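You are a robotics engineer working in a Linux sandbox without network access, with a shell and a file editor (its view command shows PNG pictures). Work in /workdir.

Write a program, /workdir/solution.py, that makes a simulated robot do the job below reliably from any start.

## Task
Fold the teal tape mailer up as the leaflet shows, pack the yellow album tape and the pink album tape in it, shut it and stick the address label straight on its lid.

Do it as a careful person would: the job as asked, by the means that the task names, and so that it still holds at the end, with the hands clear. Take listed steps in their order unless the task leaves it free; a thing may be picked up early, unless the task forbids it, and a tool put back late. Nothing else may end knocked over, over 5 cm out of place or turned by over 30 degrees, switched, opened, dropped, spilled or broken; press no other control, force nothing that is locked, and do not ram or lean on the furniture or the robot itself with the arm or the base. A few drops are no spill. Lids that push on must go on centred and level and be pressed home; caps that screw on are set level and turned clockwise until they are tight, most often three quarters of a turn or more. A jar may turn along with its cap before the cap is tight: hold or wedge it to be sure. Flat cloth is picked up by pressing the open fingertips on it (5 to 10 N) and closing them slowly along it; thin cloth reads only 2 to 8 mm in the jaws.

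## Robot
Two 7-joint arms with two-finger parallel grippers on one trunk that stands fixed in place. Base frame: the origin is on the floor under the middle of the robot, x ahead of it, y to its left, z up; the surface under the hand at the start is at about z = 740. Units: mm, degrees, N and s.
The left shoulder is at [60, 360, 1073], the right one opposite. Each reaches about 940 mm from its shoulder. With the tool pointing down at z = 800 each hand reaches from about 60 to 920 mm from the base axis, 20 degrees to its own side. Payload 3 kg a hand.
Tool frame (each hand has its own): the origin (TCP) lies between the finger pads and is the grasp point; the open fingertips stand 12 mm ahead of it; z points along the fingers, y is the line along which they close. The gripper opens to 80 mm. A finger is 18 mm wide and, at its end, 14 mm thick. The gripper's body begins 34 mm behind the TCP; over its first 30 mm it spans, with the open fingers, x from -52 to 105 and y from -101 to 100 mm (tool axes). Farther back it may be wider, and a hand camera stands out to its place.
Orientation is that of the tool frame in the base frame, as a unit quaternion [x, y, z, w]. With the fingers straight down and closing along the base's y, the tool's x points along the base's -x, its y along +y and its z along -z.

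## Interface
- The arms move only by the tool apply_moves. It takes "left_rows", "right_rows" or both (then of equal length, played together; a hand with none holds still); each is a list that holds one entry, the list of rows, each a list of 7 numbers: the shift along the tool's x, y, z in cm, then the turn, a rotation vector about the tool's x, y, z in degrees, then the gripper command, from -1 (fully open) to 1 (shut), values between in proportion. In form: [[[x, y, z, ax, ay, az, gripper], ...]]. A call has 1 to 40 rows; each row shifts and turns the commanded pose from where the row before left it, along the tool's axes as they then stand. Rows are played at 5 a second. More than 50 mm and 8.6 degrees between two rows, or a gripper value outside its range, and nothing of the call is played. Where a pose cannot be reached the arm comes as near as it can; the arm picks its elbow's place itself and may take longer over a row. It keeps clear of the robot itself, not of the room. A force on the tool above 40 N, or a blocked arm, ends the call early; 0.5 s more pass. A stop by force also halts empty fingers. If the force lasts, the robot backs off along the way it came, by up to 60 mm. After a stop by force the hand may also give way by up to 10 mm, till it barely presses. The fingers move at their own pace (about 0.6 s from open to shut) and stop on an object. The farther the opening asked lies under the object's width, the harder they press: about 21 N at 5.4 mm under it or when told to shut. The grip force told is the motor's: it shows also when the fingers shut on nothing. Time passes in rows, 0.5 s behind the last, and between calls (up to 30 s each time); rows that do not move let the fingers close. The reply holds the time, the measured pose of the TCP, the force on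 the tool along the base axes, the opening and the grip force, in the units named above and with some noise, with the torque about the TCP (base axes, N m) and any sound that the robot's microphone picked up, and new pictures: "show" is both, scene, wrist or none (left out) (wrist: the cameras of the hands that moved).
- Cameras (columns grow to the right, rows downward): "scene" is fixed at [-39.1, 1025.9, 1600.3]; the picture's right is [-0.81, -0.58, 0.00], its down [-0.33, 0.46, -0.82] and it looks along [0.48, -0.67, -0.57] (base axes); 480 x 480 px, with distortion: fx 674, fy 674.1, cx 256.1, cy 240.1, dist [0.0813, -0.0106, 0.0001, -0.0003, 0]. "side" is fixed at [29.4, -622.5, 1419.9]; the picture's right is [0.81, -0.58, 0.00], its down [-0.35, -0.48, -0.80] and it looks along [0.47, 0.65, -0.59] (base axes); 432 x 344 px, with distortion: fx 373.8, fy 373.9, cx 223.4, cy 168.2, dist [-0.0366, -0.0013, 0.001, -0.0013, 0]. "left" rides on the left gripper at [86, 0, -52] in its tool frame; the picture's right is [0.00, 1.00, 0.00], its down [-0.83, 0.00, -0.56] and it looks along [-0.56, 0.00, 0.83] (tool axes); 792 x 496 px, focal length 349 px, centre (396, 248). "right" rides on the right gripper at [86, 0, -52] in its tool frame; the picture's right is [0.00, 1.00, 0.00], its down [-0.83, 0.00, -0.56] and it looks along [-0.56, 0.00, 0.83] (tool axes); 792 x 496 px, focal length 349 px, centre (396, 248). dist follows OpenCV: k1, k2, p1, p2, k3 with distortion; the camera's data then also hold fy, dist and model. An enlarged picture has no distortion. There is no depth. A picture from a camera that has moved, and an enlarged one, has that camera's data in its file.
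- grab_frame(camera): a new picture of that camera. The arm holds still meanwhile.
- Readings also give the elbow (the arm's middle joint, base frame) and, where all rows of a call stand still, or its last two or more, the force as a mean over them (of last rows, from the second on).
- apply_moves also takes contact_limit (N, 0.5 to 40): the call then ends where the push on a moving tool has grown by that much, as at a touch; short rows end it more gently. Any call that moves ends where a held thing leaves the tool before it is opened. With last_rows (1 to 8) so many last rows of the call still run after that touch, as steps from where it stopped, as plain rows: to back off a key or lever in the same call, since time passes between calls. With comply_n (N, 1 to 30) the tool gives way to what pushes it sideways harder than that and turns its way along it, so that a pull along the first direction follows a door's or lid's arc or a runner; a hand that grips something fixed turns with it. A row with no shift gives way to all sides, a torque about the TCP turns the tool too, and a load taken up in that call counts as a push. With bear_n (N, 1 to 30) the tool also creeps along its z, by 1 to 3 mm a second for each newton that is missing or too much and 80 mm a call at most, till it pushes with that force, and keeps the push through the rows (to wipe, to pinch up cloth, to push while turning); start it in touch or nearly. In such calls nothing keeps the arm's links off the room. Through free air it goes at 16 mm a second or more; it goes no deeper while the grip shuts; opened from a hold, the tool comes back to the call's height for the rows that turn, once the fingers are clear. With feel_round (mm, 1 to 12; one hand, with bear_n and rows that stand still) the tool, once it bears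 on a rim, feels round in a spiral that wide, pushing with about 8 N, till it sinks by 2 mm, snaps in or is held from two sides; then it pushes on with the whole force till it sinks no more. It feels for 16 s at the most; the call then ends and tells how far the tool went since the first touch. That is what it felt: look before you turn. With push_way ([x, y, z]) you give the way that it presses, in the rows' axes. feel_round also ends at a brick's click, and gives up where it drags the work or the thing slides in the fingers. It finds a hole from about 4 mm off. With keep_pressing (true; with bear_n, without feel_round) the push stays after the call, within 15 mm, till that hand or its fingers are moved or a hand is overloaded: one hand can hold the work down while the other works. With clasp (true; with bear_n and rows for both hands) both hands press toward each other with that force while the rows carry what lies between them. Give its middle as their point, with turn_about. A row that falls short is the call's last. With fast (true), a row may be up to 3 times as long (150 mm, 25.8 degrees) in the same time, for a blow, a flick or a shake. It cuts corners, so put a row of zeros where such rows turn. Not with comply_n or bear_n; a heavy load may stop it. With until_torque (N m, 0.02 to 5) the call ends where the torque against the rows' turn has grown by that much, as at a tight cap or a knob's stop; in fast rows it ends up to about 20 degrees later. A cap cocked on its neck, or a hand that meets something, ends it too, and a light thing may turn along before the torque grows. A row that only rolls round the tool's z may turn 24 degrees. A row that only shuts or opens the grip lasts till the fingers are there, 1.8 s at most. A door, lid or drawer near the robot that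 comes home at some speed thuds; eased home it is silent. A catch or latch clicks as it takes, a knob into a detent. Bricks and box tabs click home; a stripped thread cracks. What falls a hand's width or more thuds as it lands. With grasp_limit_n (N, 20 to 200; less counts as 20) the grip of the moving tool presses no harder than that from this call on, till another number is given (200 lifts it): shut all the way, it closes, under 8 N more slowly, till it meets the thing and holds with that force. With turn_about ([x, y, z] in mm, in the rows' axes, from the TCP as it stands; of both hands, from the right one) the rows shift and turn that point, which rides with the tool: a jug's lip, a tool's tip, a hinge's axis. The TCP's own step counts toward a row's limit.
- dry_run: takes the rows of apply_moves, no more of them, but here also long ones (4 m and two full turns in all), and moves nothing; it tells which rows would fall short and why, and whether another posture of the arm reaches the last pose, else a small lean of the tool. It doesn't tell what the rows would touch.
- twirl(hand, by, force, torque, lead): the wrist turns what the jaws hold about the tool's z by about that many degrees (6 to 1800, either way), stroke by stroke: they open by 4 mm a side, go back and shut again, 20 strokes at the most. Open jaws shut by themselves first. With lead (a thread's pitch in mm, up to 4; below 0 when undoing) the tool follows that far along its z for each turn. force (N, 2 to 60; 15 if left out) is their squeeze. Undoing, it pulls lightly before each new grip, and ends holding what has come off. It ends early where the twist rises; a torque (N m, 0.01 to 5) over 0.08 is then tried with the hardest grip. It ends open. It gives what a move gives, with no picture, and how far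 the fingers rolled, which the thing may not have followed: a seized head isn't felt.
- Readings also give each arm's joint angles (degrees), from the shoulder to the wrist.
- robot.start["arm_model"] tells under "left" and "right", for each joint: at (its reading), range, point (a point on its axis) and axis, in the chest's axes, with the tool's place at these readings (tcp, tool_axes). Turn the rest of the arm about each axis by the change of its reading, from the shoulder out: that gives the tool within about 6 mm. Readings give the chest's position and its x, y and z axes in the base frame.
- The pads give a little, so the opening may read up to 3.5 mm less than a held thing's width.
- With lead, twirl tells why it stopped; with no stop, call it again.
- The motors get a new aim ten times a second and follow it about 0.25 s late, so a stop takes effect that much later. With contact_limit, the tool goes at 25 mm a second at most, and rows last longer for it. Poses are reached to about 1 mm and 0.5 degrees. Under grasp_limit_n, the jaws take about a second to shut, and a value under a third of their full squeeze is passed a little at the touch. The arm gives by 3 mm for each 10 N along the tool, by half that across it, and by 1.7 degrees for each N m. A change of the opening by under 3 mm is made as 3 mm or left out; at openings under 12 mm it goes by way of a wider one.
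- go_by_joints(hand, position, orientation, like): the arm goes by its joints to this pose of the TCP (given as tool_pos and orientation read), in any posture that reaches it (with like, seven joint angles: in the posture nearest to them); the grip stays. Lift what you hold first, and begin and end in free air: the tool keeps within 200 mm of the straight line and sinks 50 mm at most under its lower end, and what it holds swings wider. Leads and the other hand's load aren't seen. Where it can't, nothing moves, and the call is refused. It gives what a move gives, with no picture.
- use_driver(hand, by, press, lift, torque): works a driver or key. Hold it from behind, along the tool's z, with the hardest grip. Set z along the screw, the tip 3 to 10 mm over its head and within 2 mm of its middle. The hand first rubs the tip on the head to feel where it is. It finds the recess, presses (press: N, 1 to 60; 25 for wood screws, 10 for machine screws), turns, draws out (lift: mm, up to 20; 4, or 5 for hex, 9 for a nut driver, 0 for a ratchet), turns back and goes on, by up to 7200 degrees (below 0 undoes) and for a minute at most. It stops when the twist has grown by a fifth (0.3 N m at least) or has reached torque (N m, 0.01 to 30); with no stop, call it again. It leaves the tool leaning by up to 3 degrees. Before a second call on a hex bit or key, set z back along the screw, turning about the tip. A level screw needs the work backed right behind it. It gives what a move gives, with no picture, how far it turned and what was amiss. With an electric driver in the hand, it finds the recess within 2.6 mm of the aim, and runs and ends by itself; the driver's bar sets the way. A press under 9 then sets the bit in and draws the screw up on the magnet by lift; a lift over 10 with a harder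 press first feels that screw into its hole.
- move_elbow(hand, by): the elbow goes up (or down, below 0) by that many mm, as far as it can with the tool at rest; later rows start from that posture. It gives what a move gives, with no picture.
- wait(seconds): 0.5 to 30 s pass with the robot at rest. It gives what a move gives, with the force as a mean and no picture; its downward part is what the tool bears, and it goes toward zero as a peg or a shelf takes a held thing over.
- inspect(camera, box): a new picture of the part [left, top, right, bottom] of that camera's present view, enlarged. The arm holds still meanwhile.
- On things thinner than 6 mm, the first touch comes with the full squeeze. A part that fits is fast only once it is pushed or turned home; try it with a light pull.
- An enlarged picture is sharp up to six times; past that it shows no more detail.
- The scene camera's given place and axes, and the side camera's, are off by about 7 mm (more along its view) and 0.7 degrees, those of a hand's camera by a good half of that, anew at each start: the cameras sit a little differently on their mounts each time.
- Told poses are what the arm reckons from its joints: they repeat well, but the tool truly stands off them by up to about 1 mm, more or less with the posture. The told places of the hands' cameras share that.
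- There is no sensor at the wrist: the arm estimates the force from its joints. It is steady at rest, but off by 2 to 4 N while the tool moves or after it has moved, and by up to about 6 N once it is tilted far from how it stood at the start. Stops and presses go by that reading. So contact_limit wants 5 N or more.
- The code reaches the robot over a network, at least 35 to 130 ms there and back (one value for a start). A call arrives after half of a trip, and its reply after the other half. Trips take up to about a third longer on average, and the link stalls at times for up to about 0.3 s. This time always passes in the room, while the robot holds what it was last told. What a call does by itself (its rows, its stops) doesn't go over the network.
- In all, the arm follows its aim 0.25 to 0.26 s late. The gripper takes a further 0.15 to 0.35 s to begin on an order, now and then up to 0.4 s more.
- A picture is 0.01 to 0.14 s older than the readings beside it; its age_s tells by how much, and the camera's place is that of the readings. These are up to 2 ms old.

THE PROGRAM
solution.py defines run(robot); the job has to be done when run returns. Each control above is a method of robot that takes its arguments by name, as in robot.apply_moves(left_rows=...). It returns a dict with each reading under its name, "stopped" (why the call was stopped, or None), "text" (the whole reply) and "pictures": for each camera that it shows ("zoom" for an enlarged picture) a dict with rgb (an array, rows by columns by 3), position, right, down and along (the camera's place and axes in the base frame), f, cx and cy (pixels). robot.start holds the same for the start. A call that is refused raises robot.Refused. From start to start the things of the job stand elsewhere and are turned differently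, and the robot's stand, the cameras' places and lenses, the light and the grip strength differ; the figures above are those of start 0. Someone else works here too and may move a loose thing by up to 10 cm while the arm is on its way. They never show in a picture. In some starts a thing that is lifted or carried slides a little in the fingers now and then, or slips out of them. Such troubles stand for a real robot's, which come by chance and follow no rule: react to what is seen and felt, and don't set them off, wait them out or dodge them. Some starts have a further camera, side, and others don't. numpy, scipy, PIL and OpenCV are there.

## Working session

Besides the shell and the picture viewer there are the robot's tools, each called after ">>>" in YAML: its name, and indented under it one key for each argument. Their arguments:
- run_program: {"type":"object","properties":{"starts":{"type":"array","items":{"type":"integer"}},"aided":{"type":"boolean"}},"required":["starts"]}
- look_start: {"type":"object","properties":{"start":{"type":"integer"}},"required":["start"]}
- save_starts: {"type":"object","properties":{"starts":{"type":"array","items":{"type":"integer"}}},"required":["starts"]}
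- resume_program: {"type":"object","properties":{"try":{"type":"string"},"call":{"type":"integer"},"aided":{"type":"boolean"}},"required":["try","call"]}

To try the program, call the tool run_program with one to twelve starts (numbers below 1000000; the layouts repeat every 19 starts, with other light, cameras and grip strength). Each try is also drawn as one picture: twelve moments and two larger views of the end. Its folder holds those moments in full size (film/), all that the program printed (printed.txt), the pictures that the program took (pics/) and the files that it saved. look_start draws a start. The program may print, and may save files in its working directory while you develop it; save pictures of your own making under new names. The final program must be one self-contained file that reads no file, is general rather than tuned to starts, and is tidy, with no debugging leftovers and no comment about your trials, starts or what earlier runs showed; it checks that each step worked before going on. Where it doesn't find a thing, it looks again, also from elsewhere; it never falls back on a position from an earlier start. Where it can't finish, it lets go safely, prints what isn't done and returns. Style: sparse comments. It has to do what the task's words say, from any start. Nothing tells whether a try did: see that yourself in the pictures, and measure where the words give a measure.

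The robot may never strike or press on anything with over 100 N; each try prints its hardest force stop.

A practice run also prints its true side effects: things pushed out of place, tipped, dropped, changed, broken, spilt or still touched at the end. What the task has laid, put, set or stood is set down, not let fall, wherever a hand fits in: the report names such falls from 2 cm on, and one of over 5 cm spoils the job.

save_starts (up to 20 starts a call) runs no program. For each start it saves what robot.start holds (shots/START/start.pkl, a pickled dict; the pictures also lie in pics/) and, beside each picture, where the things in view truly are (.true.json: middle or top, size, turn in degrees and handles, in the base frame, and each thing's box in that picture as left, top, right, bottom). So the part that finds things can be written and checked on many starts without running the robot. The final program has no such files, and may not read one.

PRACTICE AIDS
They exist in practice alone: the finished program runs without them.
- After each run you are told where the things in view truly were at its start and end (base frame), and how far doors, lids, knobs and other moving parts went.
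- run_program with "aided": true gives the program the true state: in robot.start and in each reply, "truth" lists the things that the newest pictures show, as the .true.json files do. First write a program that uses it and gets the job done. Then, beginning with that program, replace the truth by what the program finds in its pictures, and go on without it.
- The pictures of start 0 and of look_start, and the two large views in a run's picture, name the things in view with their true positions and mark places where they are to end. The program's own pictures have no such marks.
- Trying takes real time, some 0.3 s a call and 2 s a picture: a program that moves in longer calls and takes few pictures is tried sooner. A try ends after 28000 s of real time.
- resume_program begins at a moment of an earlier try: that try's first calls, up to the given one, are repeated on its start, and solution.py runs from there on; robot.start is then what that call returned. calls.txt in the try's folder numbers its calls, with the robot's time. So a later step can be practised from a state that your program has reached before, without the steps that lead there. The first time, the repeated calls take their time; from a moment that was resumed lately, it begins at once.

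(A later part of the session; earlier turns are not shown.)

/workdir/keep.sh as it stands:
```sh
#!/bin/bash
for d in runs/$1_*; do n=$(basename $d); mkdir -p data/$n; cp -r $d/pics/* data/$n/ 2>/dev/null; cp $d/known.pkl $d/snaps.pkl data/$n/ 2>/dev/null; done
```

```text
truly, at the end (base frame, mm): teal tape mailer middle [418.0, -44.0, 741.0], turned -90.0 degrees; teal tape mailer inside top [422.0, -44.0, 743.0], turned -90.0 degrees; address label middle [419.0, -61.0, 802.0], turned -90.0 degrees; teal tape mailer left wall top middle [418.0, 41.0, 803.0], turned to 81.9 degrees (shut 90.0, open 0.0); label feeder middle [433.0, 273.0, 777.0], turned -90.0 degrees; teal tape mailer right wall top middle [418.0, -129.0, 803.0], turned to 89.5 degrees (shut 90.0, open 0.0); teal tape mailer left outer wall middle [418.0, 45.0, 772.0], turned to 89.6 degrees (shut 90.0, open 0.0); teal tape mailer right outer wall middle [418.0, -132.0, 772.0], turned to 89.5 degrees (shut 90.0, open 0.0); teal tape mailer left lid wing middle [419.0, 30.0, 778.0], turned to 98.0 degrees (shut 90.0, open 0.0); teal tape mailer left inner wall middle [418.0, 37.0, 773.0], turned to 97.3 degrees (shut 90.0, open 0.0); teal tape mailer left front ear middle [386.0, 41.0, 771.0], turned to 89.5 degrees (shut 90.0, open 0.0); teal tape mailer right lid wing middle [419.0, -118.0, 778.0], turned to 98.0 degrees (shut 90.0, open 0.0); teal tape mailer right inner wall middle [418.0, -125.0, 773.0], turned to 89.9 degrees (shut 90.0, open 0.0); teal tape mailer left back ear middle [449.0, 41.0, 770.0], turned to 89.5 degrees (shut 90.0, open 0.0); tape holder middle [460.0, -374.0, 751.0], turned 2.0 degrees; teal tape mailer lid middle [419.0, -44.0, 800.0], turned to 91.5 degrees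 (shut 90.0, open 0.0)
truly, parts that move: teal tape mailer left lid wing turns from 90 (shut) to 0 (open) degrees: 0 at the start, -7.5 to 169.2 on the way, 98 at the end; teal tape mailer right lid wing turns from 90 (shut) to 0 (open) degrees: 0 at the start, -0.2 to 169.1 on the way, 98 at the end; teal tape mailer right back ear turns from 90 (shut) to 0 (open) degrees: 0 at the start, -0.2 to 135.3 on the way, 89.5 at the end; teal tape mailer right inner wall turns from 90 (shut) to 0 (open) degrees: 0 at the start, 0 to 120.9 on the way, 89.9 at the end; teal tape mailer right wall top turns from 90 (shut) to 0 (open) degrees: 0 at the start, 0 to 91.8 on the way, 89.5 at the end; teal tape mailer left back ear turns from 90 (shut) to 0 (open) degrees: 0 at the start, 0 to 123.2 on the way, 89.5 at the end; teal tape mailer left inner wall turns from 90 (shut) to 0 (open) degrees: 0 at the start, 0 to 119.1 on the way, 97.3 at the end; teal tape mailer left wall top turns from 90 (shut) to 0 (open) degrees: 0 at the start, 0 to 98.7 on the way, 81.9 at the end
end t492 box(2,-1,1) y-0 t0 liw=97 llw=98 lwt=82 rlw=98 ~A(2,-18,62)y-90t2 ~P(14,-1,28)y90t0 ~Y(12,-0,11)y90t0

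start 126: the program ran to its end; ended at 499 s after 214 calls; force stops 0; side effects: none; picture: runs/091_start126/film.png
truly, at the start (base frame, mm): teal tape mailer middle [551.0, 123.0, 741.0], turned -100.0 degrees; yellow album tape middle [571.0, -224.0, 783.0], turned -109.0 degrees; teal tape mailer inside top [554.0, 123.0, 743.0], turned -100.0 degrees; pink album tape middle [637.0, -247.0, 783.0], turned -109.0 degrees; address label middle [545.0, 454.0, 815.0], turned -82.0 degrees; teal tape mailer left front ear middle [486.0, 247.0, 741.0], turned to -0.0 degrees (shut 90.0, open 0.0); teal tape mailer left wall top middle [577.0, 274.0, 741.0], turned to 0.0 degrees (shut 90.0, open 0.0); teal tape mailer left outer wall middle [571.0, 240.0, 741.0], turned to -0.0 degrees (shut 90.0, open 0.0); teal tape mailer left inner wall middle [583.0, 307.0, 741.0], turned to 0.0 degrees (shut 90.0, open 0.0); teal tape mailer front wall middle [465.0, 139.0, 741.0], turned to 0.0 degrees (shut 90.0, open 0.0); label feeder middle [583.0, 459.0, 777.0], turned -82.0 degrees; teal tape mailer left back ear middle [654.0, 216.0, 741.0], turned to 0.0 degrees (shut 90.0, open 0.0); teal tape mailer right inner wall middle [518.0, -60.0, 741.0], turned to 0.0 degrees (shut 90.0, open 0.0); teal tape mailer right wall top middle [524.0, -27.0, 741.0], turned to 0.0 degrees (shut 90.0, open 0.0); tape holder middle [604.0, -236.0, 751.0], turned -109.0 degrees; teal tape mailer right back ear middle [615.0, 0.0, 741.0], turned to 0.0 degrees (shut 90.0, open 0.0)
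truly, at the end (base frame, mm): teal tape mailer middle [478.0, 68.0, 741.0], turned -90.0 degrees; yellow album tape middle [480.0, 68.0, 751.0], turned -91.0 degrees; teal tape mailer inside top [482.0, 68.0, 743.0], turned -90.0 degrees; pink album tape middle [496.0, 66.0, 768.0], turned -90.0 degrees; address label middle [479.0, 48.0, 802.0], turned -90.0 degrees; teal tape mailer right wall top middle [477.0, -17.0, 803.0], turned to 83.6 degrees (shut 90.0, open 0.0); teal tape mailer right front ear middle [445.0, -17.0, 771.0], turned to 89.5 degrees (shut 90.0, open 0.0); teal tape mailer right outer wall middle [477.0, -21.0, 772.0], turned to 89.6 degrees (shut 90.0, open 0.0); teal tape mailer right lid wing middle [478.0, -7.0, 778.0], turned to 96.0 degrees (shut 90.0, open 0.0); teal tape mailer right inner wall middle [477.0, -13.0, 773.0], turned to 95.7 degrees (shut 90.0, open 0.0); teal tape mailer left wall top middle [478.0, 153.0, 803.0], turned to 83.7 degrees (shut 90.0, open 0.0); teal tape mailer lid middle [478.0, 68.0, 800.0], turned to 91.5 degrees (shut 90.0, open 0.0); teal tape mailer left front ear middle [446.0, 153.0, 771.0], turned to 89.5 degrees (shut 90.0, open 0.0); teal tape mailer left outer wall middle [478.0, 157.0, 772.0], turned to 89.6 degrees (shut 90.0, open 0.0); teal tape mailer left inner wall middle [478.0, 149.0, 773.0], turned to 95.6 degrees (shut 90.0, open 0.0); teal tape mailer left lid wing middle [479.0, 142.0, 778.0], turned to 97.6 degrees (shut 90.0, open 0.0)
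truly, parts that move: teal tape mailer left front ear turns from 90 (shut) to 0 (open) degrees: -0 at the start, -0 to 153.3 on the way, 89.5 at the end; teal tape mailer left wall top turns from 90 (shut) to 0 (open) degrees: 0 at the start, 0 to 99.1 on the way, 83.7 at the end; teal tape mailer left outer wall turns from 90 (shut) to 0 (open) degrees: -0 at the start, -0.1 to 90.4 on the way, 89.6 at the end; teal tape mailer left inner wall turns from 90 (shut) to 0 (open) degrees: 0 at the start, 0 to 119.3 on the way, 95.6 at the end; teal tape mailer front wall turns from 90 (shut) to 0 (open) degrees: 0 at the start, -31.8 to 92.4 on the way, 89.4 at the end; teal tape mailer left back ear turns from 90 (shut) to 0 (open) degrees: 0 at the start, 0 to 132.2 on the way, 89.5 at the end; teal tape mailer right inner wall turns from 90 (shut) to 0 (open) degrees: 0 at the start, 0 to 120.7 on the way, 95.7 at the end; teal tape mailer right wall top turns from 90 (shut) to 0 (open) degrees: 0 at the start, 0 to 83.8 on the way, 83.6 at the end
end t498 box(-1,1,1) y1 t0 lid=92 liw=96 lwt=84 riw=96 rlw=96 rwt=84 ~A(0,-19,62)y-89t2 ~P(17,-1,28)y-89t180 ~Y(1,1,11)y-90t180

start 127: the program ran to its end; ended at 523 s after 233 calls; force stops 0; side effects: none; picture: runs/091_start127/film.png
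truly, at the start (base frame, mm): teal tape mailer middle [436.0, 10.0, 741.0], turned -91.0 degrees; yellow album tape middle [579.0, -417.0, 783.0], turned 18.0 degrees; teal tape mailer inside top [440.0, 10.0, 743.0], turned -91.0 degrees; pink album tape middle [557.0, -350.0, 783.0], turned 18.0 degrees; address label middle [460.0, 348.0, 815.0], turned -95.0 degrees; tape holder middle [568.0, -384.0, 751.0], turned 18.0 degrees; power tube middle [585.0, -507.0, 794.0], turned -90.0 degrees; pickup leaflet middle [776.0, -370.0, 873.0], turned 90.0 degrees; preamp tube middle [520.0, -507.0, 780.0], turned -90.0 degrees; rectifier tube middle [585.0, -565.0, 788.0], turned -90.0 degrees; teal tape mailer left lid wing middle [611.0, 106.0, 741.0], turned to 0.0 degrees (shut 90.0, open 0.0); preamp tube middle [520.0, -565.0, 780.0], turned -90.0 degrees; teal tape mailer right inner wall middle [433.0, -176.0, 741.0], turned to 0.0 degrees (shut 90.0, open 0.0); teal tape mailer left back ear middle [523.0, 118.0, 741.0], turned to 0.0 degrees (shut 90.0, open 0.0); teal tape mailer lid middle [608.0, 7.0, 741.0], turned to -0.0 degrees (shut 90.0, open 0.0); teal tape mailer right wall top middle [433.0, -143.0, 741.0], turned to 0.0 degrees (shut 90.0, open 0.0)
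truly, at the end (base frame, mm): teal tape mailer middle [437.0, 9.0, 741.0], turned -90.0 degrees; yellow album tape middle [448.0, 8.0, 751.0], turned 90.0 degrees; teal tape mailer inside top [441.0, 9.0, 743.0], turned -90.0 degrees; pink album tape middle [455.0, 7.0, 768.0], turned 90.0 degrees; address label middle [439.0, -9.0, 802.0], turned -90.0 degrees; teal tape mailer left wall top middle [437.0, 94.0, 803.0], turned to 85.8 degrees (shut 90.0, open 0.0); teal tape mailer right wall top middle [437.0, -76.0, 803.0], turned to 89.8 degrees (shut 90.0, open 0.0); label feeder middle [497.0, 344.0, 777.0], turned -95.0 degrees; teal tape mailer left outer wall middle [437.0, 98.0, 772.0], turned to 89.6 degrees (shut 90.0, open 0.0); teal tape mailer left front ear middle [405.0, 94.0, 771.0], turned to 89.5 degrees (shut 90.0, open 0.0); teal tape mailer left lid wing middle [438.0, 83.0, 778.0], turned to 97.7 degrees (shut 90.0, open 0.0); teal tape mailer right outer wall middle [437.0, -79.0, 772.0], turned to 89.5 degrees (shut 90.0, open 0.0); teal tape mailer left inner wall middle [437.0, 90.0, 773.0], turned to 93.5 degrees (shut 90.0, open 0.0); teal tape mailer right front ear middle [405.0, -76.0, 771.0], turned to 89.5 degrees (shut 90.0, open 0.0); teal tape mailer right lid wing middle [438.0, -65.0, 778.0], turned to 97.5 degrees (shut 90.0, open 0.0); teal tape mailer right inner wall middle [437.0, -72.0, 773.0], turned to 89.5 degrees (shut 90.0, open 0.0)
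truly, parts that move: teal tape mailer left lid wing turns from 90 (shut) to 0 (open) degrees: 0 at the start, -7.4 to 168 on the way, 97.7 at the end; teal tape mailer right inner wall turns from 90 (shut) to 0 (open) degrees: 0 at the start, 0 to 120.6 on the way, 89.5 at the end; teal tape mailer left back ear turns from 90 (shut) to 0 (open) degrees: 0 at the start, 0 to 133 on the way, 89.5 at the end; teal tape mailer lid turns from 90 (shut) to 0 (open) degrees: -0 at the start, -6.8 to 91.5 on the way, 91.5 at the end; teal tape mailer right wall top turns from 90 (shut) to 0 (open) degrees: 0 at the start, 0 to 90.2 on the way, 89.8 at the end; teal tape mailer left inner wall turns from 90 (shut) to 0 (open) degrees: 0 at the start, 0 to 119.2 on the way, 93.5 at the end; teal tape mailer left wall top turns from 90 (shut) to 0 (open) degrees: 0 at the start, 0 to 99 on the way, 85.8 at the end; teal tape mailer left outer wall turns from 90 (shut) to 0 (open) degrees: -0 at the start, -0 to 90.4 on the way, 89.6 at the end
end t522 box(-1,-1,1) y-0 t0 liw=94 llw=98 lwt=86 rlw=98 ~A(1,-19,62)y-90t2 ~P(17,-3,28)y90t0 ~Y(10,-2,11)y90t0

start 128: the program ran to its end; ended at 487 s after 208 calls; force stops 0; side effects: none; picture: runs/091_start128/film.png
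truly, at the start (base frame, mm): teal tape mailer middle [408.0, -47.0, 741.0], turned -116.0 degrees; yellow album tape middle [348.0, -454.0, 783.0], turned -178.0 degrees; teal tape mailer inside top [411.0, -49.0, 743.0], turned -116.0 degrees; pink album tape middle [351.0, -524.0, 783.0], turned -178.0 degrees; address label middle [405.0, 247.0, 815.0], turned -102.0 degrees; teal tape mailer left outer wall middle [460.0, 59.0, 741.0], turned to -0.0 degrees (shut 90.0, open 0.0); teal tape mailer left wall top middle [475.0, 90.0, 741.0], turned to 0.0 degrees (shut 90.0, open 0.0); teal tape mailer left inner wall middle [490.0, 120.0, 741.0], turned to 0.0 degrees (shut 90.0, open 0.0); teal tape mailer left back ear middle [533.0, 13.0, 741.0], turned to 0.0 degrees (shut 90.0, open 0.0); teal tape mailer left front ear middle [379.0, 89.0, 741.0], turned to -0.0 degrees (shut 90.0, open 0.0); label feeder middle [442.0, 239.0, 777.0], turned -102.0 degrees; tape holder middle [350.0, -489.0, 751.0], turned -178.0 degrees; teal tape mailer back wall middle [486.0, -86.0, 741.0], turned to -0.0 degrees (shut 90.0, open 0.0); teal tape mailer left lid wing middle [607.0, -35.0, 741.0], turned to 0.0 degrees (shut 90.0, open 0.0); preamp tube middle [420.0, -607.0, 780.0], turned -90.0 degrees; teal tape mailer front wall middle [330.0, -9.0, 741.0], turned to 0.0 degrees (shut 90.0, open 0.0)
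truly, at the end (base frame, mm): teal tape mailer middle [419.0, -44.0, 741.0], turned -90.0 degrees; teal tape mailer inside top [423.0, -44.0, 743.0], turned -90.0 degrees; address label middle [420.0, -60.0, 802.0], turned -89.0 degrees; teal tape mailer left wall top middle [418.0, 41.0, 803.0], turned to 81.9 degrees (shut 90.0, open 0.0); teal tape mailer left lid wing middle [419.0, 30.0, 778.0], turned to 96.8 degrees (shut 90.0, open 0.0); label feeder middle [442.0, 239.0, 777.0], turned -102.0 degrees; teal tape mailer left outer wall middle [418.0, 45.0, 772.0], turned to 89.6 degrees (shut 90.0, open 0.0); teal tape mailer left inner wall middle [418.0, 38.0, 773.0], turned to 97.4 degrees (shut 90.0, open 0.0); teal tape mailer left front ear middle [386.0, 41.0, 771.0], turned to 89.5 degrees (shut 90.0, open 0.0); teal tape mailer left back ear middle [449.0, 42.0, 770.0], turned to 89.5 degrees (shut 90.0, open 0.0); teal tape mailer lid middle [419.0, -44.0, 800.0], turned to 91.5 degrees (shut 90.0, open 0.0); teal tape mailer right wall top middle [419.0, -129.0, 803.0], turned to 81.5 degrees (shut 90.0, open 0.0); teal tape mailer front wall middle [362.0, -44.0, 772.0], turned to 89.3 degrees (shut 90.0, open 0.0); teal tape mailer tuck flap middle [365.0, -44.0, 771.0], turned to 88.1 degrees (shut 90.0, open 0.0); teal tape mailer back wall middle [475.0, -43.0, 772.0], turned to 90.9 degrees (shut 90.0, open 0.0); teal tape mailer right outer wall middle [419.0, -132.0, 772.0], turned to 89.6 degrees (shut 90.0, open 0.0)
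truly, parts that move: teal tape mailer left outer wall turns from 90 (shut) to 0 (open) degrees: -0 at the start, -0 to 90.4 on the way, 89.6 at the end; teal tape mailer left wall top turns from 90 (shut) to 0 (open) degrees: 0 at the start, 0 to 99.2 on the way, 81.9 at the end; teal tape mailer left inner wall turns from 90 (shut) to 0 (open) degrees: 0 at the start, 0 to 112.8 on the way, 97.4 at the end; teal tape mailer left back ear turns from 90 (shut) to 0 (open) degrees: 0 at the start, 0 to 127.6 on the way, 89.5 at the end; teal tape mailer left front ear turns from 90 (shut) to 0 (open) degrees: -0 at the start, -2.8 to 148.9 on the way, 89.5 at the end; teal tape mailer back wall turns from 90 (shut) to 0 (open) degrees: -0 at the start, -0 to 136.3 on the way, 90.9 at the end; teal tape mailer left lid wing turns from 90 (shut) to 0 (open) degrees: 0 at the start, -8.8 to 167.2 on the way, 96.8 at the end; teal tape mailer front wall turns from 90 (shut) to 0 (open) degrees: 0 at the start, -31.4 to 92.4 on the way, 89.3 at the end
end t486 box(3,-1,1) y-1 t0 lid=92 liw=97 llw=97 lwt=82 rwt=82 tuck=88 ~A(4,-17,62)y-90t2 ~P(19,-2,28)y-91t180 ~Y(9,1,11)y-92t180

start 129: the program ran to its end; ended at 126 s after 55 calls; force stops 0; side effects: none; picture: runs/091_start129/film.png
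truly, at the start (base frame, mm): teal tape mailer middle [386.0, -57.0, 741.0], turned -97.0 degrees; yellow album tape middle [417.0, -445.0, 783.0], turned 135.0 degrees; teal tape mailer inside top [390.0, -57.0, 743.0], turned -97.0 degrees; pink album tape middle [367.0, -494.0, 783.0], turned 135.0 degrees; address label middle [274.0, 281.0, 815.0], turned -69.0 degrees; teal tape mailer left lid wing middle [570.0, 21.0, 741.0], turned to 0.0 degrees (shut 90.0, open 0.0); pickup leaflet middle [626.0, -470.0, 873.0], turned 90.0 degrees; teal tape mailer lid middle [558.0, -78.0, 741.0], turned to -0.0 degrees (shut 90.0, open 0.0); power tube middle [435.0, -607.0, 794.0], turned -90.0 degrees; teal tape mailer left back ear middle [485.0, 42.0, 741.0], turned to 0.0 degrees (shut 90.0, open 0.0); teal tape mailer tuck flap middle [639.0, -88.0, 741.0], turned to -0.0 degrees (shut 90.0, open 0.0); teal tape mailer back wall middle [473.0, -67.0, 741.0], turned to -0.0 degrees (shut 90.0, open 0.0); tape holder middle [392.0, -470.0, 751.0], turned 135.0 degrees; preamp tube middle [370.0, -607.0, 780.0], turned -90.0 degrees; red pole magnet middle [765.0, 1.0, 759.0], turned 90.0 degrees; blue pole magnet middle [765.0, 28.0, 759.0], turned 90.0 degrees
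truly, at the end (base frame, mm): teal tape mailer middle [435.0, -99.0, 741.0], turned -92.0 degrees; yellow album tape middle [417.0, -445.0, 783.0], turned 135.0 degrees; teal tape mailer inside top [439.0, -99.0, 743.0], turned -92.0 degrees; pink album tape middle [367.0, -494.0, 783.0], turned 135.0 degrees; address label middle [274.0, 281.0, 815.0], turned -69.0 degrees; teal tape mailer right lid wing middle [527.0, -202.0, 851.0], turned to 0.1 degrees (shut 90.0, open 0.0); teal tape mailer left lid wing middle [535.0, -3.0, 851.0], turned to 0.2 degrees (shut 90.0, open 0.0); teal tape mailer tuck flap middle [558.0, -103.0, 928.0], turned to 0.9 degrees (shut 90.0, open 0.0); teal tape mailer right front ear middle [356.0, -206.0, 764.0], turned to -0.0 degrees (shut 90.0, open 0.0); teal tape mailer right inner wall middle [428.0, -285.0, 742.0], turned to -0.0 degrees (shut 90.0, open 0.0); teal tape mailer left front ear middle [364.0, 14.0, 764.0], turned to -0.7 degrees (shut 90.0, open 0.0); teal tape mailer left inner wall middle [442.0, 87.0, 742.0], turned to -0.0 degrees (shut 90.0, open 0.0); mailer leaflet middle [595.0, 274.0, 873.0], turned -88.0 degrees; teal tape mailer right back ear middle [497.0, -211.0, 769.0], turned to 0.1 degrees (shut 90.0, open 0.0); teal tape mailer right wall top middle [429.0, -251.0, 742.0], turned to -0.0 degrees (shut 90.0, open 0.0); teal tape mailer left back ear middle [483.0, -6.0, 777.0], turned to 68.9 degrees (shut 90.0, open 0.0)
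truly, parts that move: teal tape mailer left lid wing turns from 90 (shut) to 0 (open) degrees: 0 at the start, 0 to 0.2 on the way, 0.2 at the end; teal tape mailer lid turns from 90 (shut) to 0 (open) degrees: -0 at the start, -2.4 to 4.5 on the way, 0.1 at the end; teal tape mailer left back ear turns from 90 (shut) to 0 (open) degrees: 0 at the start, 0 to 123.4 on the way, 68.9 at the end; teal tape mailer tuck flap turns from 90 (shut) to 0 (open) degrees: -0 at the start, -0 to 0.9 on the way, 0.9 at the end; teal tape mailer back wall turns from 90 (shut) to 0 (open) degrees: -0 at the start, -0 to 137.2 on the way, 68.9 at the end; teal tape mailer right inner wall turns from 90 (shut) to 0 (open) degrees: 0 at the start, 0 to 0 on the way, -0 at the end; teal tape mailer right wall top turns from 90 (shut) to 0 (open) degrees: 0 at the start, 0 to 0 on the way, -0 at the end; teal tape mailer right outer wall turns from 90 (shut) to 0 (open) degrees: -0 at the start, -1.5 to 0.6 on the way, 0.1 at the end
FAILED stopped in row 5 (right hand): the arm was blocked (arm near the robot's body); the commanded pose is now the measured one
fail t116 L(-61,69,24.1) F(0,1,2) w2.9 R(-11,-123,139.0) F(-1,-1,-2) w79.8 box(0,-6,2) y0 t1 fw=79 lbe=69

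start 130: the program ran to its end; ended at 495 s after 212 calls; force stops 1, the hardest at 42 N; side effects: none; picture: runs/091_start130/film.png
truly, at the start (base frame, mm): teal tape mailer middle [447.0, 59.0, 741.0], turned -82.0 degrees; yellow album tape middle [433.0, -266.0, 783.0], turned 82.0 degrees; teal tape mailer inside top [451.0, 59.0, 743.0], turned -82.0 degrees; pink album tape middle [364.0, -256.0, 783.0], turned 82.0 degrees; address label middle [343.0, 410.0, 815.0], turned -93.0 degrees; tape holder middle [399.0, -261.0, 751.0], turned 82.0 degrees; pickup leaflet middle [676.0, -320.0, 873.0], turned 90.0 degrees; teal tape mailer right inner wall middle [472.0, -126.0, 741.0], turned to 0.0 degrees (shut 90.0, open 0.0); teal tape mailer left inner wall middle [422.0, 243.0, 741.0], turned to 0.0 degrees (shut 90.0, open 0.0); teal tape mailer left wall top middle [426.0, 210.0, 741.0], turned to 0.0 degrees (shut 90.0, open 0.0); teal tape mailer left outer wall middle [431.0, 177.0, 741.0], turned to -0.0 degrees (shut 90.0, open 0.0); power tube middle [485.0, -457.0, 794.0], turned -90.0 degrees; teal tape mailer right wall top middle [467.0, -93.0, 741.0], turned to 0.0 degrees (shut 90.0, open 0.0); label feeder middle [380.0, 408.0, 777.0], turned -93.0 degrees; teal tape mailer left back ear middle [517.0, 179.0, 741.0], turned to 0.0 degrees (shut 90.0, open 0.0); preamp tube middle [420.0, -457.0, 780.0], turned -90.0 degrees
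truly, at the end (base frame, mm): teal tape mailer middle [420.0, 44.0, 741.0], turned -90.0 degrees; yellow album tape middle [428.0, 45.0, 751.0], turned 87.0 degrees; teal tape mailer inside top [424.0, 44.0, 743.0], turned -90.0 degrees; pink album tape middle [423.0, 46.0, 768.0], turned 86.0 degrees; address label middle [421.0, 24.0, 802.0], turned -90.0 degrees; teal tape mailer right wall top middle [420.0, -41.0, 803.0], turned to 82.6 degrees (shut 90.0, open 0.0); teal tape mailer left wall top middle [420.0, 129.0, 803.0], turned to 89.8 degrees (shut 90.0, open 0.0); label feeder middle [380.0, 408.0, 777.0], turned -93.0 degrees; teal tape mailer right outer wall middle [421.0, -45.0, 772.0], turned to 89.6 degrees (shut 90.0, open 0.0); teal tape mailer right lid wing middle [421.0, -30.0, 778.0], turned to 97.8 degrees (shut 90.0, open 0.0); teal tape mailer right inner wall middle [420.0, -37.0, 773.0], turned to 96.7 degrees (shut 90.0, open 0.0); teal tape mailer right front ear middle [389.0, -41.0, 771.0], turned to 89.5 degrees (shut 90.0, open 0.0); tape holder middle [399.0, -261.0, 751.0], turned 82.0 degrees; teal tape mailer left outer wall middle [420.0, 133.0, 772.0], turned to 89.5 degrees (shut 90.0, open 0.0); teal tape mailer right back ear middle [452.0, -41.0, 770.0], turned to 89.5 degrees (shut 90.0, open 0.0); teal tape mailer left lid wing middle [421.0, 118.0, 778.0], turned to 98.1 degrees (shut 90.0, open 0.0)
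truly, parts that move: teal tape mailer right inner wall turns from 90 (shut) to 0 (open) degrees: 0 at the start, 0 to 113.8 on the way, 96.7 at the end; teal tape mailer left inner wall turns from 90 (shut) to 0 (open) degrees: 0 at the start, 0 to 115.5 on the way, 89.5 at the end; teal tape mailer left wall top turns from 90 (shut) to 0 (open) degrees: 0 at the start, 0 to 99.3 on the way, 89.8 at the end; teal tape mailer left outer wall turns from 90 (shut) to 0 (open) degrees: -0 at the start, -0.1 to 90.7 on the way, 89.5 at the end; teal tape mailer right wall top turns from 90 (shut) to 0 (open) degrees: 0 at the start, 0 to 98.9 on the way, 82.6 at the end; teal tape mailer left back ear turns from 90 (shut) to 0 (open) degrees: 0 at the start, 0 to 134 on the way, 89.5 at the end; teal tape mailer left front ear turns from 90 (shut) to 0 (open) degrees: -0 at the start, -1.2 to 155.3 on the way, 89.5 at the end; teal tape mailer right front ear turns from 90 (shut) to 0 (open) degrees: -0 at the start, -0 to 141.5 on the way, 89.5 at the end
end t495 box(0,1,1) y-0 t0 llw=98 riw=97 rlw=98 rwt=83 ~A(1,-19,62)y-90t2 ~P(3,3,28)y86t0 ~Y(8,2,11)y87t0

start 132: the program ran to its end; ended at 483 s after 207 calls; force stops 0; side effects: none; picture: runs/091_start132/film.png
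truly, at the start (base frame, mm): teal tape mailer middle [437.0, -33.0, 741.0], turned -88.0 degrees; yellow album tape middle [592.0, -350.0, 783.0], turned 69.0 degrees; teal tape mailer inside top [441.0, -33.0, 743.0], turned -88.0 degrees; pink album tape middle [527.0, -325.0, 783.0], turned 69.0 degrees; address label middle [462.0, 344.0, 815.0], turned -112.0 degrees; teal tape mailer right inner wall middle [445.0, -219.0, 741.0], turned to 0.0 degrees (shut 90.0, open 0.0); teal tape mailer right wall top middle [443.0, -186.0, 741.0], turned to 0.0 degrees (shut 90.0, open 0.0); teal tape mailer right outer wall middle [442.0, -152.0, 741.0], turned to -0.0 degrees (shut 90.0, open 0.0); tape holder middle [560.0, -337.0, 751.0], turned 69.0 degrees; teal tape mailer right front ear middle [356.0, -147.0, 741.0], turned to -0.0 degrees (shut 90.0, open 0.0); teal tape mailer right back ear middle [527.0, -139.0, 741.0], turned to 0.0 degrees (shut 90.0, open 0.0); preamp tube middle [520.0, -507.0, 780.0], turned -90.0 degrees; power tube middle [585.0, -507.0, 794.0], turned -90.0 degrees; teal tape mailer left back ear middle [518.0, 80.0, 741.0], turned to 0.0 degrees (shut 90.0, open 0.0); teal tape mailer right lid wing middle [614.0, -125.0, 741.0], turned to 0.0 degrees (shut 90.0, open 0.0); teal tape mailer left lid wing middle [606.0, 74.0, 741.0], turned to 0.0 degrees (shut 90.0, open 0.0)
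truly, at the end (base frame, mm): teal tape mailer middle [440.0, 5.0, 741.0], turned -90.0 degrees; yellow album tape middle [459.0, 5.0, 768.0], turned 90.0 degrees; teal tape mailer inside top [444.0, 5.0, 743.0], turned -90.0 degrees; pink album tape middle [445.0, 5.0, 751.0], turned 91.0 degrees; address label middle [441.0, -12.0, 802.0], turned -90.0 degrees; teal tape mailer left wall top middle [440.0, 91.0, 803.0], turned to 81.6 degrees (shut 90.0, open 0.0); teal tape mailer right wall top middle [440.0, -80.0, 803.0], turned to 80.8 degrees (shut 90.0, open 0.0); label feeder middle [497.0, 329.0, 777.0], turned -112.0 degrees; teal tape mailer left outer wall middle [440.0, 94.0, 772.0], turned to 89.6 degrees (shut 90.0, open 0.0); teal tape mailer left front ear middle [408.0, 91.0, 771.0], turned to 89.5 degrees (shut 90.0, open 0.0); teal tape mailer left lid wing middle [441.0, 79.0, 778.0], turned to 97.9 degrees (shut 90.0, open 0.0); teal tape mailer right outer wall middle [440.0, -83.0, 772.0], turned to 89.6 degrees (shut 90.0, open 0.0); teal tape mailer left inner wall middle [440.0, 87.0, 774.0], turned to 97.7 degrees (shut 90.0, open 0.0); teal tape mailer right front ear middle [408.0, -80.0, 771.0], turned to 89.5 degrees (shut 90.0, open 0.0); teal tape mailer right lid wing middle [441.0, -69.0, 778.0], turned to 96.8 degrees (shut 90.0, open 0.0); teal tape mailer right inner wall middle [440.0, -76.0, 774.0], turned to 98.4 degrees (shut 90.0, open 0.0)
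truly, parts that move: teal tape mailer right inner wall turns from 90 (shut) to 0 (open) degrees: 0 at the start, 0 to 119.9 on the way, 98.4 at the end; teal tape mailer right wall top turns from 90 (shut) to 0 (open) degrees: 0 at the start, 0 to 81 on the way, 80.8 at the end; teal tape mailer right outer wall turns from 90 (shut) to 0 (open) degrees: -0 at the start, -0.6 to 100.9 on the way, 89.6 at the end; teal tape mailer right front ear turns from 90 (shut) to 0 (open) degrees: -0 at the start, -0 to 142.7 on the way, 89.5 at the end; teal tape mailer right back ear turns from 90 (shut) to 0 (open) degrees: 0 at the start, -0.2 to 132.1 on the way, 89.5 at the end; teal tape mailer left back ear turns from 90 (shut) to 0 (open) degrees: 0 at the start, 0 to 130.1 on the way, 89.5 at the end; teal tape mailer right lid wing turns from 90 (shut) to 0 (open) degrees: 0 at the start, -0.3 to 167.1 on the way, 96.8 at the end; teal tape mailer left lid wing turns from 90 (shut) to 0 (open) degrees: 0 at the start, -6 to 168.5 on the way, 97.9 at the end
end t482 box(-0,-0,1) y-0 t0 liw=98 llw=98 lwt=82 riw=98 rlw=97 rwt=81 ~A(1,-17,62)y-90t2 ~P(5,-0,11)y91t0 ~Y(19,-0,28)y90t0
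```

```bash
cd /workdir; ./keep.sh 091; wc -l p_base.py p_eyes.py p_job.py dev.py; cat p_base.py
```

```text
  222 p_base.py
  167 p_eyes.py
  768 p_job.py
  130 dev.py
 1287 total
import re
from contextlib import suppress

import cv2
import numpy as np
from scipy.optimize import least_squares
from scipy.spatial import ConvexHull
from scipy.spatial.transform import Rotation

X, Y, Z = np.eye(3)
DOWN = np.diag([-1.0, 1.0, -1.0])
SIDE = {'left': 1, 'right': -1}
OTHER = {'left': 'right', 'right': 'left'}
TABLE = 740.0
ELBOW_OUT = [-35, 69, 72, 132, -85, 63, 93]
AT_FEEDER = {'left': [-105, 50, 66, 154, -115, 20, -40], 'right': [60, 60, 15, 70, -60, 38, 20]}
OVER_LID = [5, 28, 45, 142, -130, 42, 70]


def vec(*v):
    return np.array(v, float)


def rot(axis, deg):
    return Rotation.from_rotvec(np.asarray(axis, float) * np.radians(deg)).as_matrix()


def sin(deg):
    return np.sin(np.radians(deg))


def cos(deg):
    return np.cos(np.radians(deg))


class Failed(Exception):
    pass


def to(p=None, M=None, w=None, speed=220, rest=0):
    """A waypoint: place and axes of the tool, opening, mm/s, and rows of rest after it."""
    return p, M, w, speed, rest


def tip(p, M, w=None, speed=220, rest=0):
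    """The waypoint that puts the point midway between the fingertips at p."""
    return to(p - 12 * M[:, 2], M, w, speed, rest)


def jaws(w, rest=0):
    return to(w=w, rest=rest)


def across(M, way):
    """The closing direction of the jaws, signed to agree with way."""
    return M[:, 1] * np.sign(M[:, 1] @ way)


def poke(p, push, M, **how):
    """The waypoint at which the side of the shut fingers touches p, pushing along push."""
    return tip(p - push * (9 * abs(M[:, 0] @ push) + 14 * abs(M[:, 1] @ push)), M, 0, **how)


class Frame:
    """A level frame: u points away from the robot, v to the left (to the right if side is -1)."""

    def __init__(self, origin, yaw, side=1):
        self.origin, self.yaw, self.side = np.array(origin, float), yaw, side
        self.axes = rot(Z, yaw) * [1, side, 1]

    def of(self, hand):
        return Frame(self.origin, self.yaw, SIDE[hand])

    def at(self, u, v, z):
        return self.origin + self.axes @ vec(u, v, z)

    def dir(self, u, v, z):
        return self.axes @ vec(u, v, z)

    def local(self, p):
        return (np.asarray(p, float) - self.origin) @ self.axes

    def apart(self, other):
        return np.linalg.norm(self.origin - other.origin) + abs(self.yaw - other.yaw)

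    def tool(self, camera, back=0.0, out=0.0):
        """Fingers down with the camera turned from the front towards +v, the hand leaning towards +u and +v."""
        lean = rot(Y, back) @ rot(X, -self.side * out)
        return rot(Z, self.yaw) @ lean @ rot(Z, -self.side * camera) @ DOWN

    def tip(self, u, v, z, M, w=None, **how):
        return tip(self.at(u, v, z), M, w, **how)

    def press(self, u, v, z, M, w, depth):
        """Waypoints that set the fingertips gently on a surface at height z and press depth mm into it."""
        p, give = self.at(u, v, z), Z + M[2, 2] * M[:, 2]
        return [tip(p + 9 * Z, M, w, rest=1), tip(p - min(2, depth) * Z, M, speed=14), tip(p - depth * give / give[2], M, speed=25)]


BASE = Frame((0, 0, TABLE), 0)


def line(start, way):
    """The poses (place, axes, opening), one for each row, that lead from start through the waypoints."""
    (p, M, gap), poses = start, []
    for q, N, w, speed, rest in way:
        q, N, gap = p if q is None else q, M if N is None else N, gap if w is None else w
        turn = Rotation.from_matrix(M.T @ N).as_rotvec(degrees=True)
        n = max(1, int(np.ceil(max(np.linalg.norm(q - p) * 5 / speed, np.linalg.norm(turn) / 8.4) - 1e-4)))
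        poses += [(p + (q - p) * k / n, M @ rot(turn, k / n), gap) for k in range(1, n + 1)]
        poses += poses[-1:] * rest
        p, M = q, N
    return poses


def from_shoulder(hand, p, M):
    """The wrist as seen from its shoulder."""
    return p - 210 * M[:, 2] - vec(60, 360 * SIDE[hand], 1073)


def rows(start, path):
    return [[[*map(float, M.T @ (q - p) / 10), *map(float, Rotation.from_matrix(M.T @ N).as_rotvec(degrees=True)), 1 - gap / 40]
             for (p, M, _), (q, N, gap) in zip([start] + path, path)]]


def padded(paths):
    n = max(map(len, paths.values()))
    return {h: path + path[-1:] * (n - len(path)) for h, path in paths.items()}


class Arms:
    """Plays waypoints. goal is where each hand should be, aim where the robot was last told to hold it."""

    def __init__(self, robot):
        self.robot, self.last, self.heard = robot, robot.start, ''
        self.aim = {h: (*self.pose(h), float(np.clip(self.width(h), 0, 80))) for h in SIDE}
        self.goal = dict(self.aim)

    def pose(self, hand):
        return (np.array(self.last[hand + '_tool_pos'], float),
                Rotation.from_quat(self.last[hand + '_orientation']).as_matrix())

    def fingertips(self, hand):
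        p, M = self.pose(hand)
        return p + 12 * M[:, 2]

    def width(self, hand):
        return self.last[hand + '_width']

    def force(self, hand):
        return np.array(self.last.get(hand + '_mean force', self.last[hand + '_force']), float)

    def short_of(self, hand, waypoint):
        return np.linalg.norm(self.pose(hand)[0] - waypoint[0])

    def elbow_is_up(self, hand):
        return self.last[hand + '_joint angles'][1] < 35

    def send(self, paths, **options):
        """One call. Returns the row in which it was stopped, or None."""
        self.last = self.robot.apply_moves(**{h + '_rows': rows(self.aim[h], path) for h, path in paths.items()}, **options)
        self.aim.update({h: path[-1] for h, path in paths.items()})
        lines = self.last['text'].split('\n')
        self.heard += ''.join(t for t in lines if t.startswith('heard'))
        stop = self.last['stopped']
        for h in SIDE:
            if stop or any(t.startswith(h + ' hand out of reach') for t in lines):
                self.aim[h] = (*self.pose(h), self.aim[h][2])
        self.note(lines, stop)  #D
        if stop:
            return int((re.findall(r'row (\d+)', stop) or [min(map(len, paths.values()))])[0])

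    def go(self, ways, **options):
        """Plays waypoints for one or both hands; after a stop it goes on slowly. False if a touch ended the move."""
        ways = {**{h: [to()] for h in SIDE if self.aim[h] is not self.goal[h]}, **ways}
        paths = padded({h: line(self.goal[h], way) for h, way in ways.items()})
        goals, stops, slow = {h: path[-1] for h, path in paths.items()}, 0, 0
        while any(paths.values()):
            paths = padded({h: line(self.aim[h], [to(*pose, speed=20 if i < slow else 245) for i, pose in enumerate(path)])
                            for h, path in paths.items()})
            row = self.send({h: path[:40] for h, path in paths.items()}, **options)
            paths = {h: path[40 if row is None else max(row - 2, 0):] for h, path in paths.items()}
            stops, slow = stops + (row is not None), 0 if row is None else 3
            if row and ('contact_limit' in options or stops > 1):
                break
            if row:
                paths = {h: paths.get(h) or [goals.get(h, self.goal[h])] for h in SIDE}
                paths = padded(paths)
        self.goal.update({h: self.aim[h] for h in paths})
        touched = stops > 0 and 'contact_limit' in options
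        if not touched and any(np.linalg.norm(self.aim[h][0] - goal[0]) > 20 for h, goal in goals.items()):
            raise Failed(self.last['stopped'] or 'a hand did not get to its place')
        return not touched

    def travel(self, hand, *way):
        """The same way through free air, bowed forward where the wrist would come too near the shoulder."""
        bowed = []
        for p, M, gap in line(self.goal[hand], way)[:-1]:
            x, y, z = from_shoulder(hand, p, M)
            bowed.append(to(p + X * max(0, np.sqrt(max(285 ** 2 - y * y - z * z, 0)) - abs(x)), M, gap, 245))
        return bowed + [way[-1]]

    def wait(self, seconds):
        self.last = self.robot.wait(seconds=seconds)

    def shortfall(self, hand, way):
        """What the robot has against these waypoints; nothing if it reaches them all."""
        text = self.robot.dry_run(**{hand + '_rows': rows(self.aim[hand], [(p, M, 80) for p, M, *_ in way])})['text']
        return text if 'fall short' in text else ''

    def swing(self, hand, waypoint, like):
        """Goes to a waypoint by the joints, into the posture nearest to like."""
        p, M = waypoint[:2]
        try:
            self.last = self.robot.go_by_joints(hand=hand, position=p.tolist(), like=like,
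                                                orientation=Rotation.from_matrix(M).as_quat().tolist())
        except self.robot.Refused:
            return False
        arrived = np.linalg.norm(self.pose(hand)[0] - p) < 5
        self.aim[hand] = self.goal[hand] = (*((p, M) if arrived else self.pose(hand)), self.aim[hand][2])
        return arrived
```

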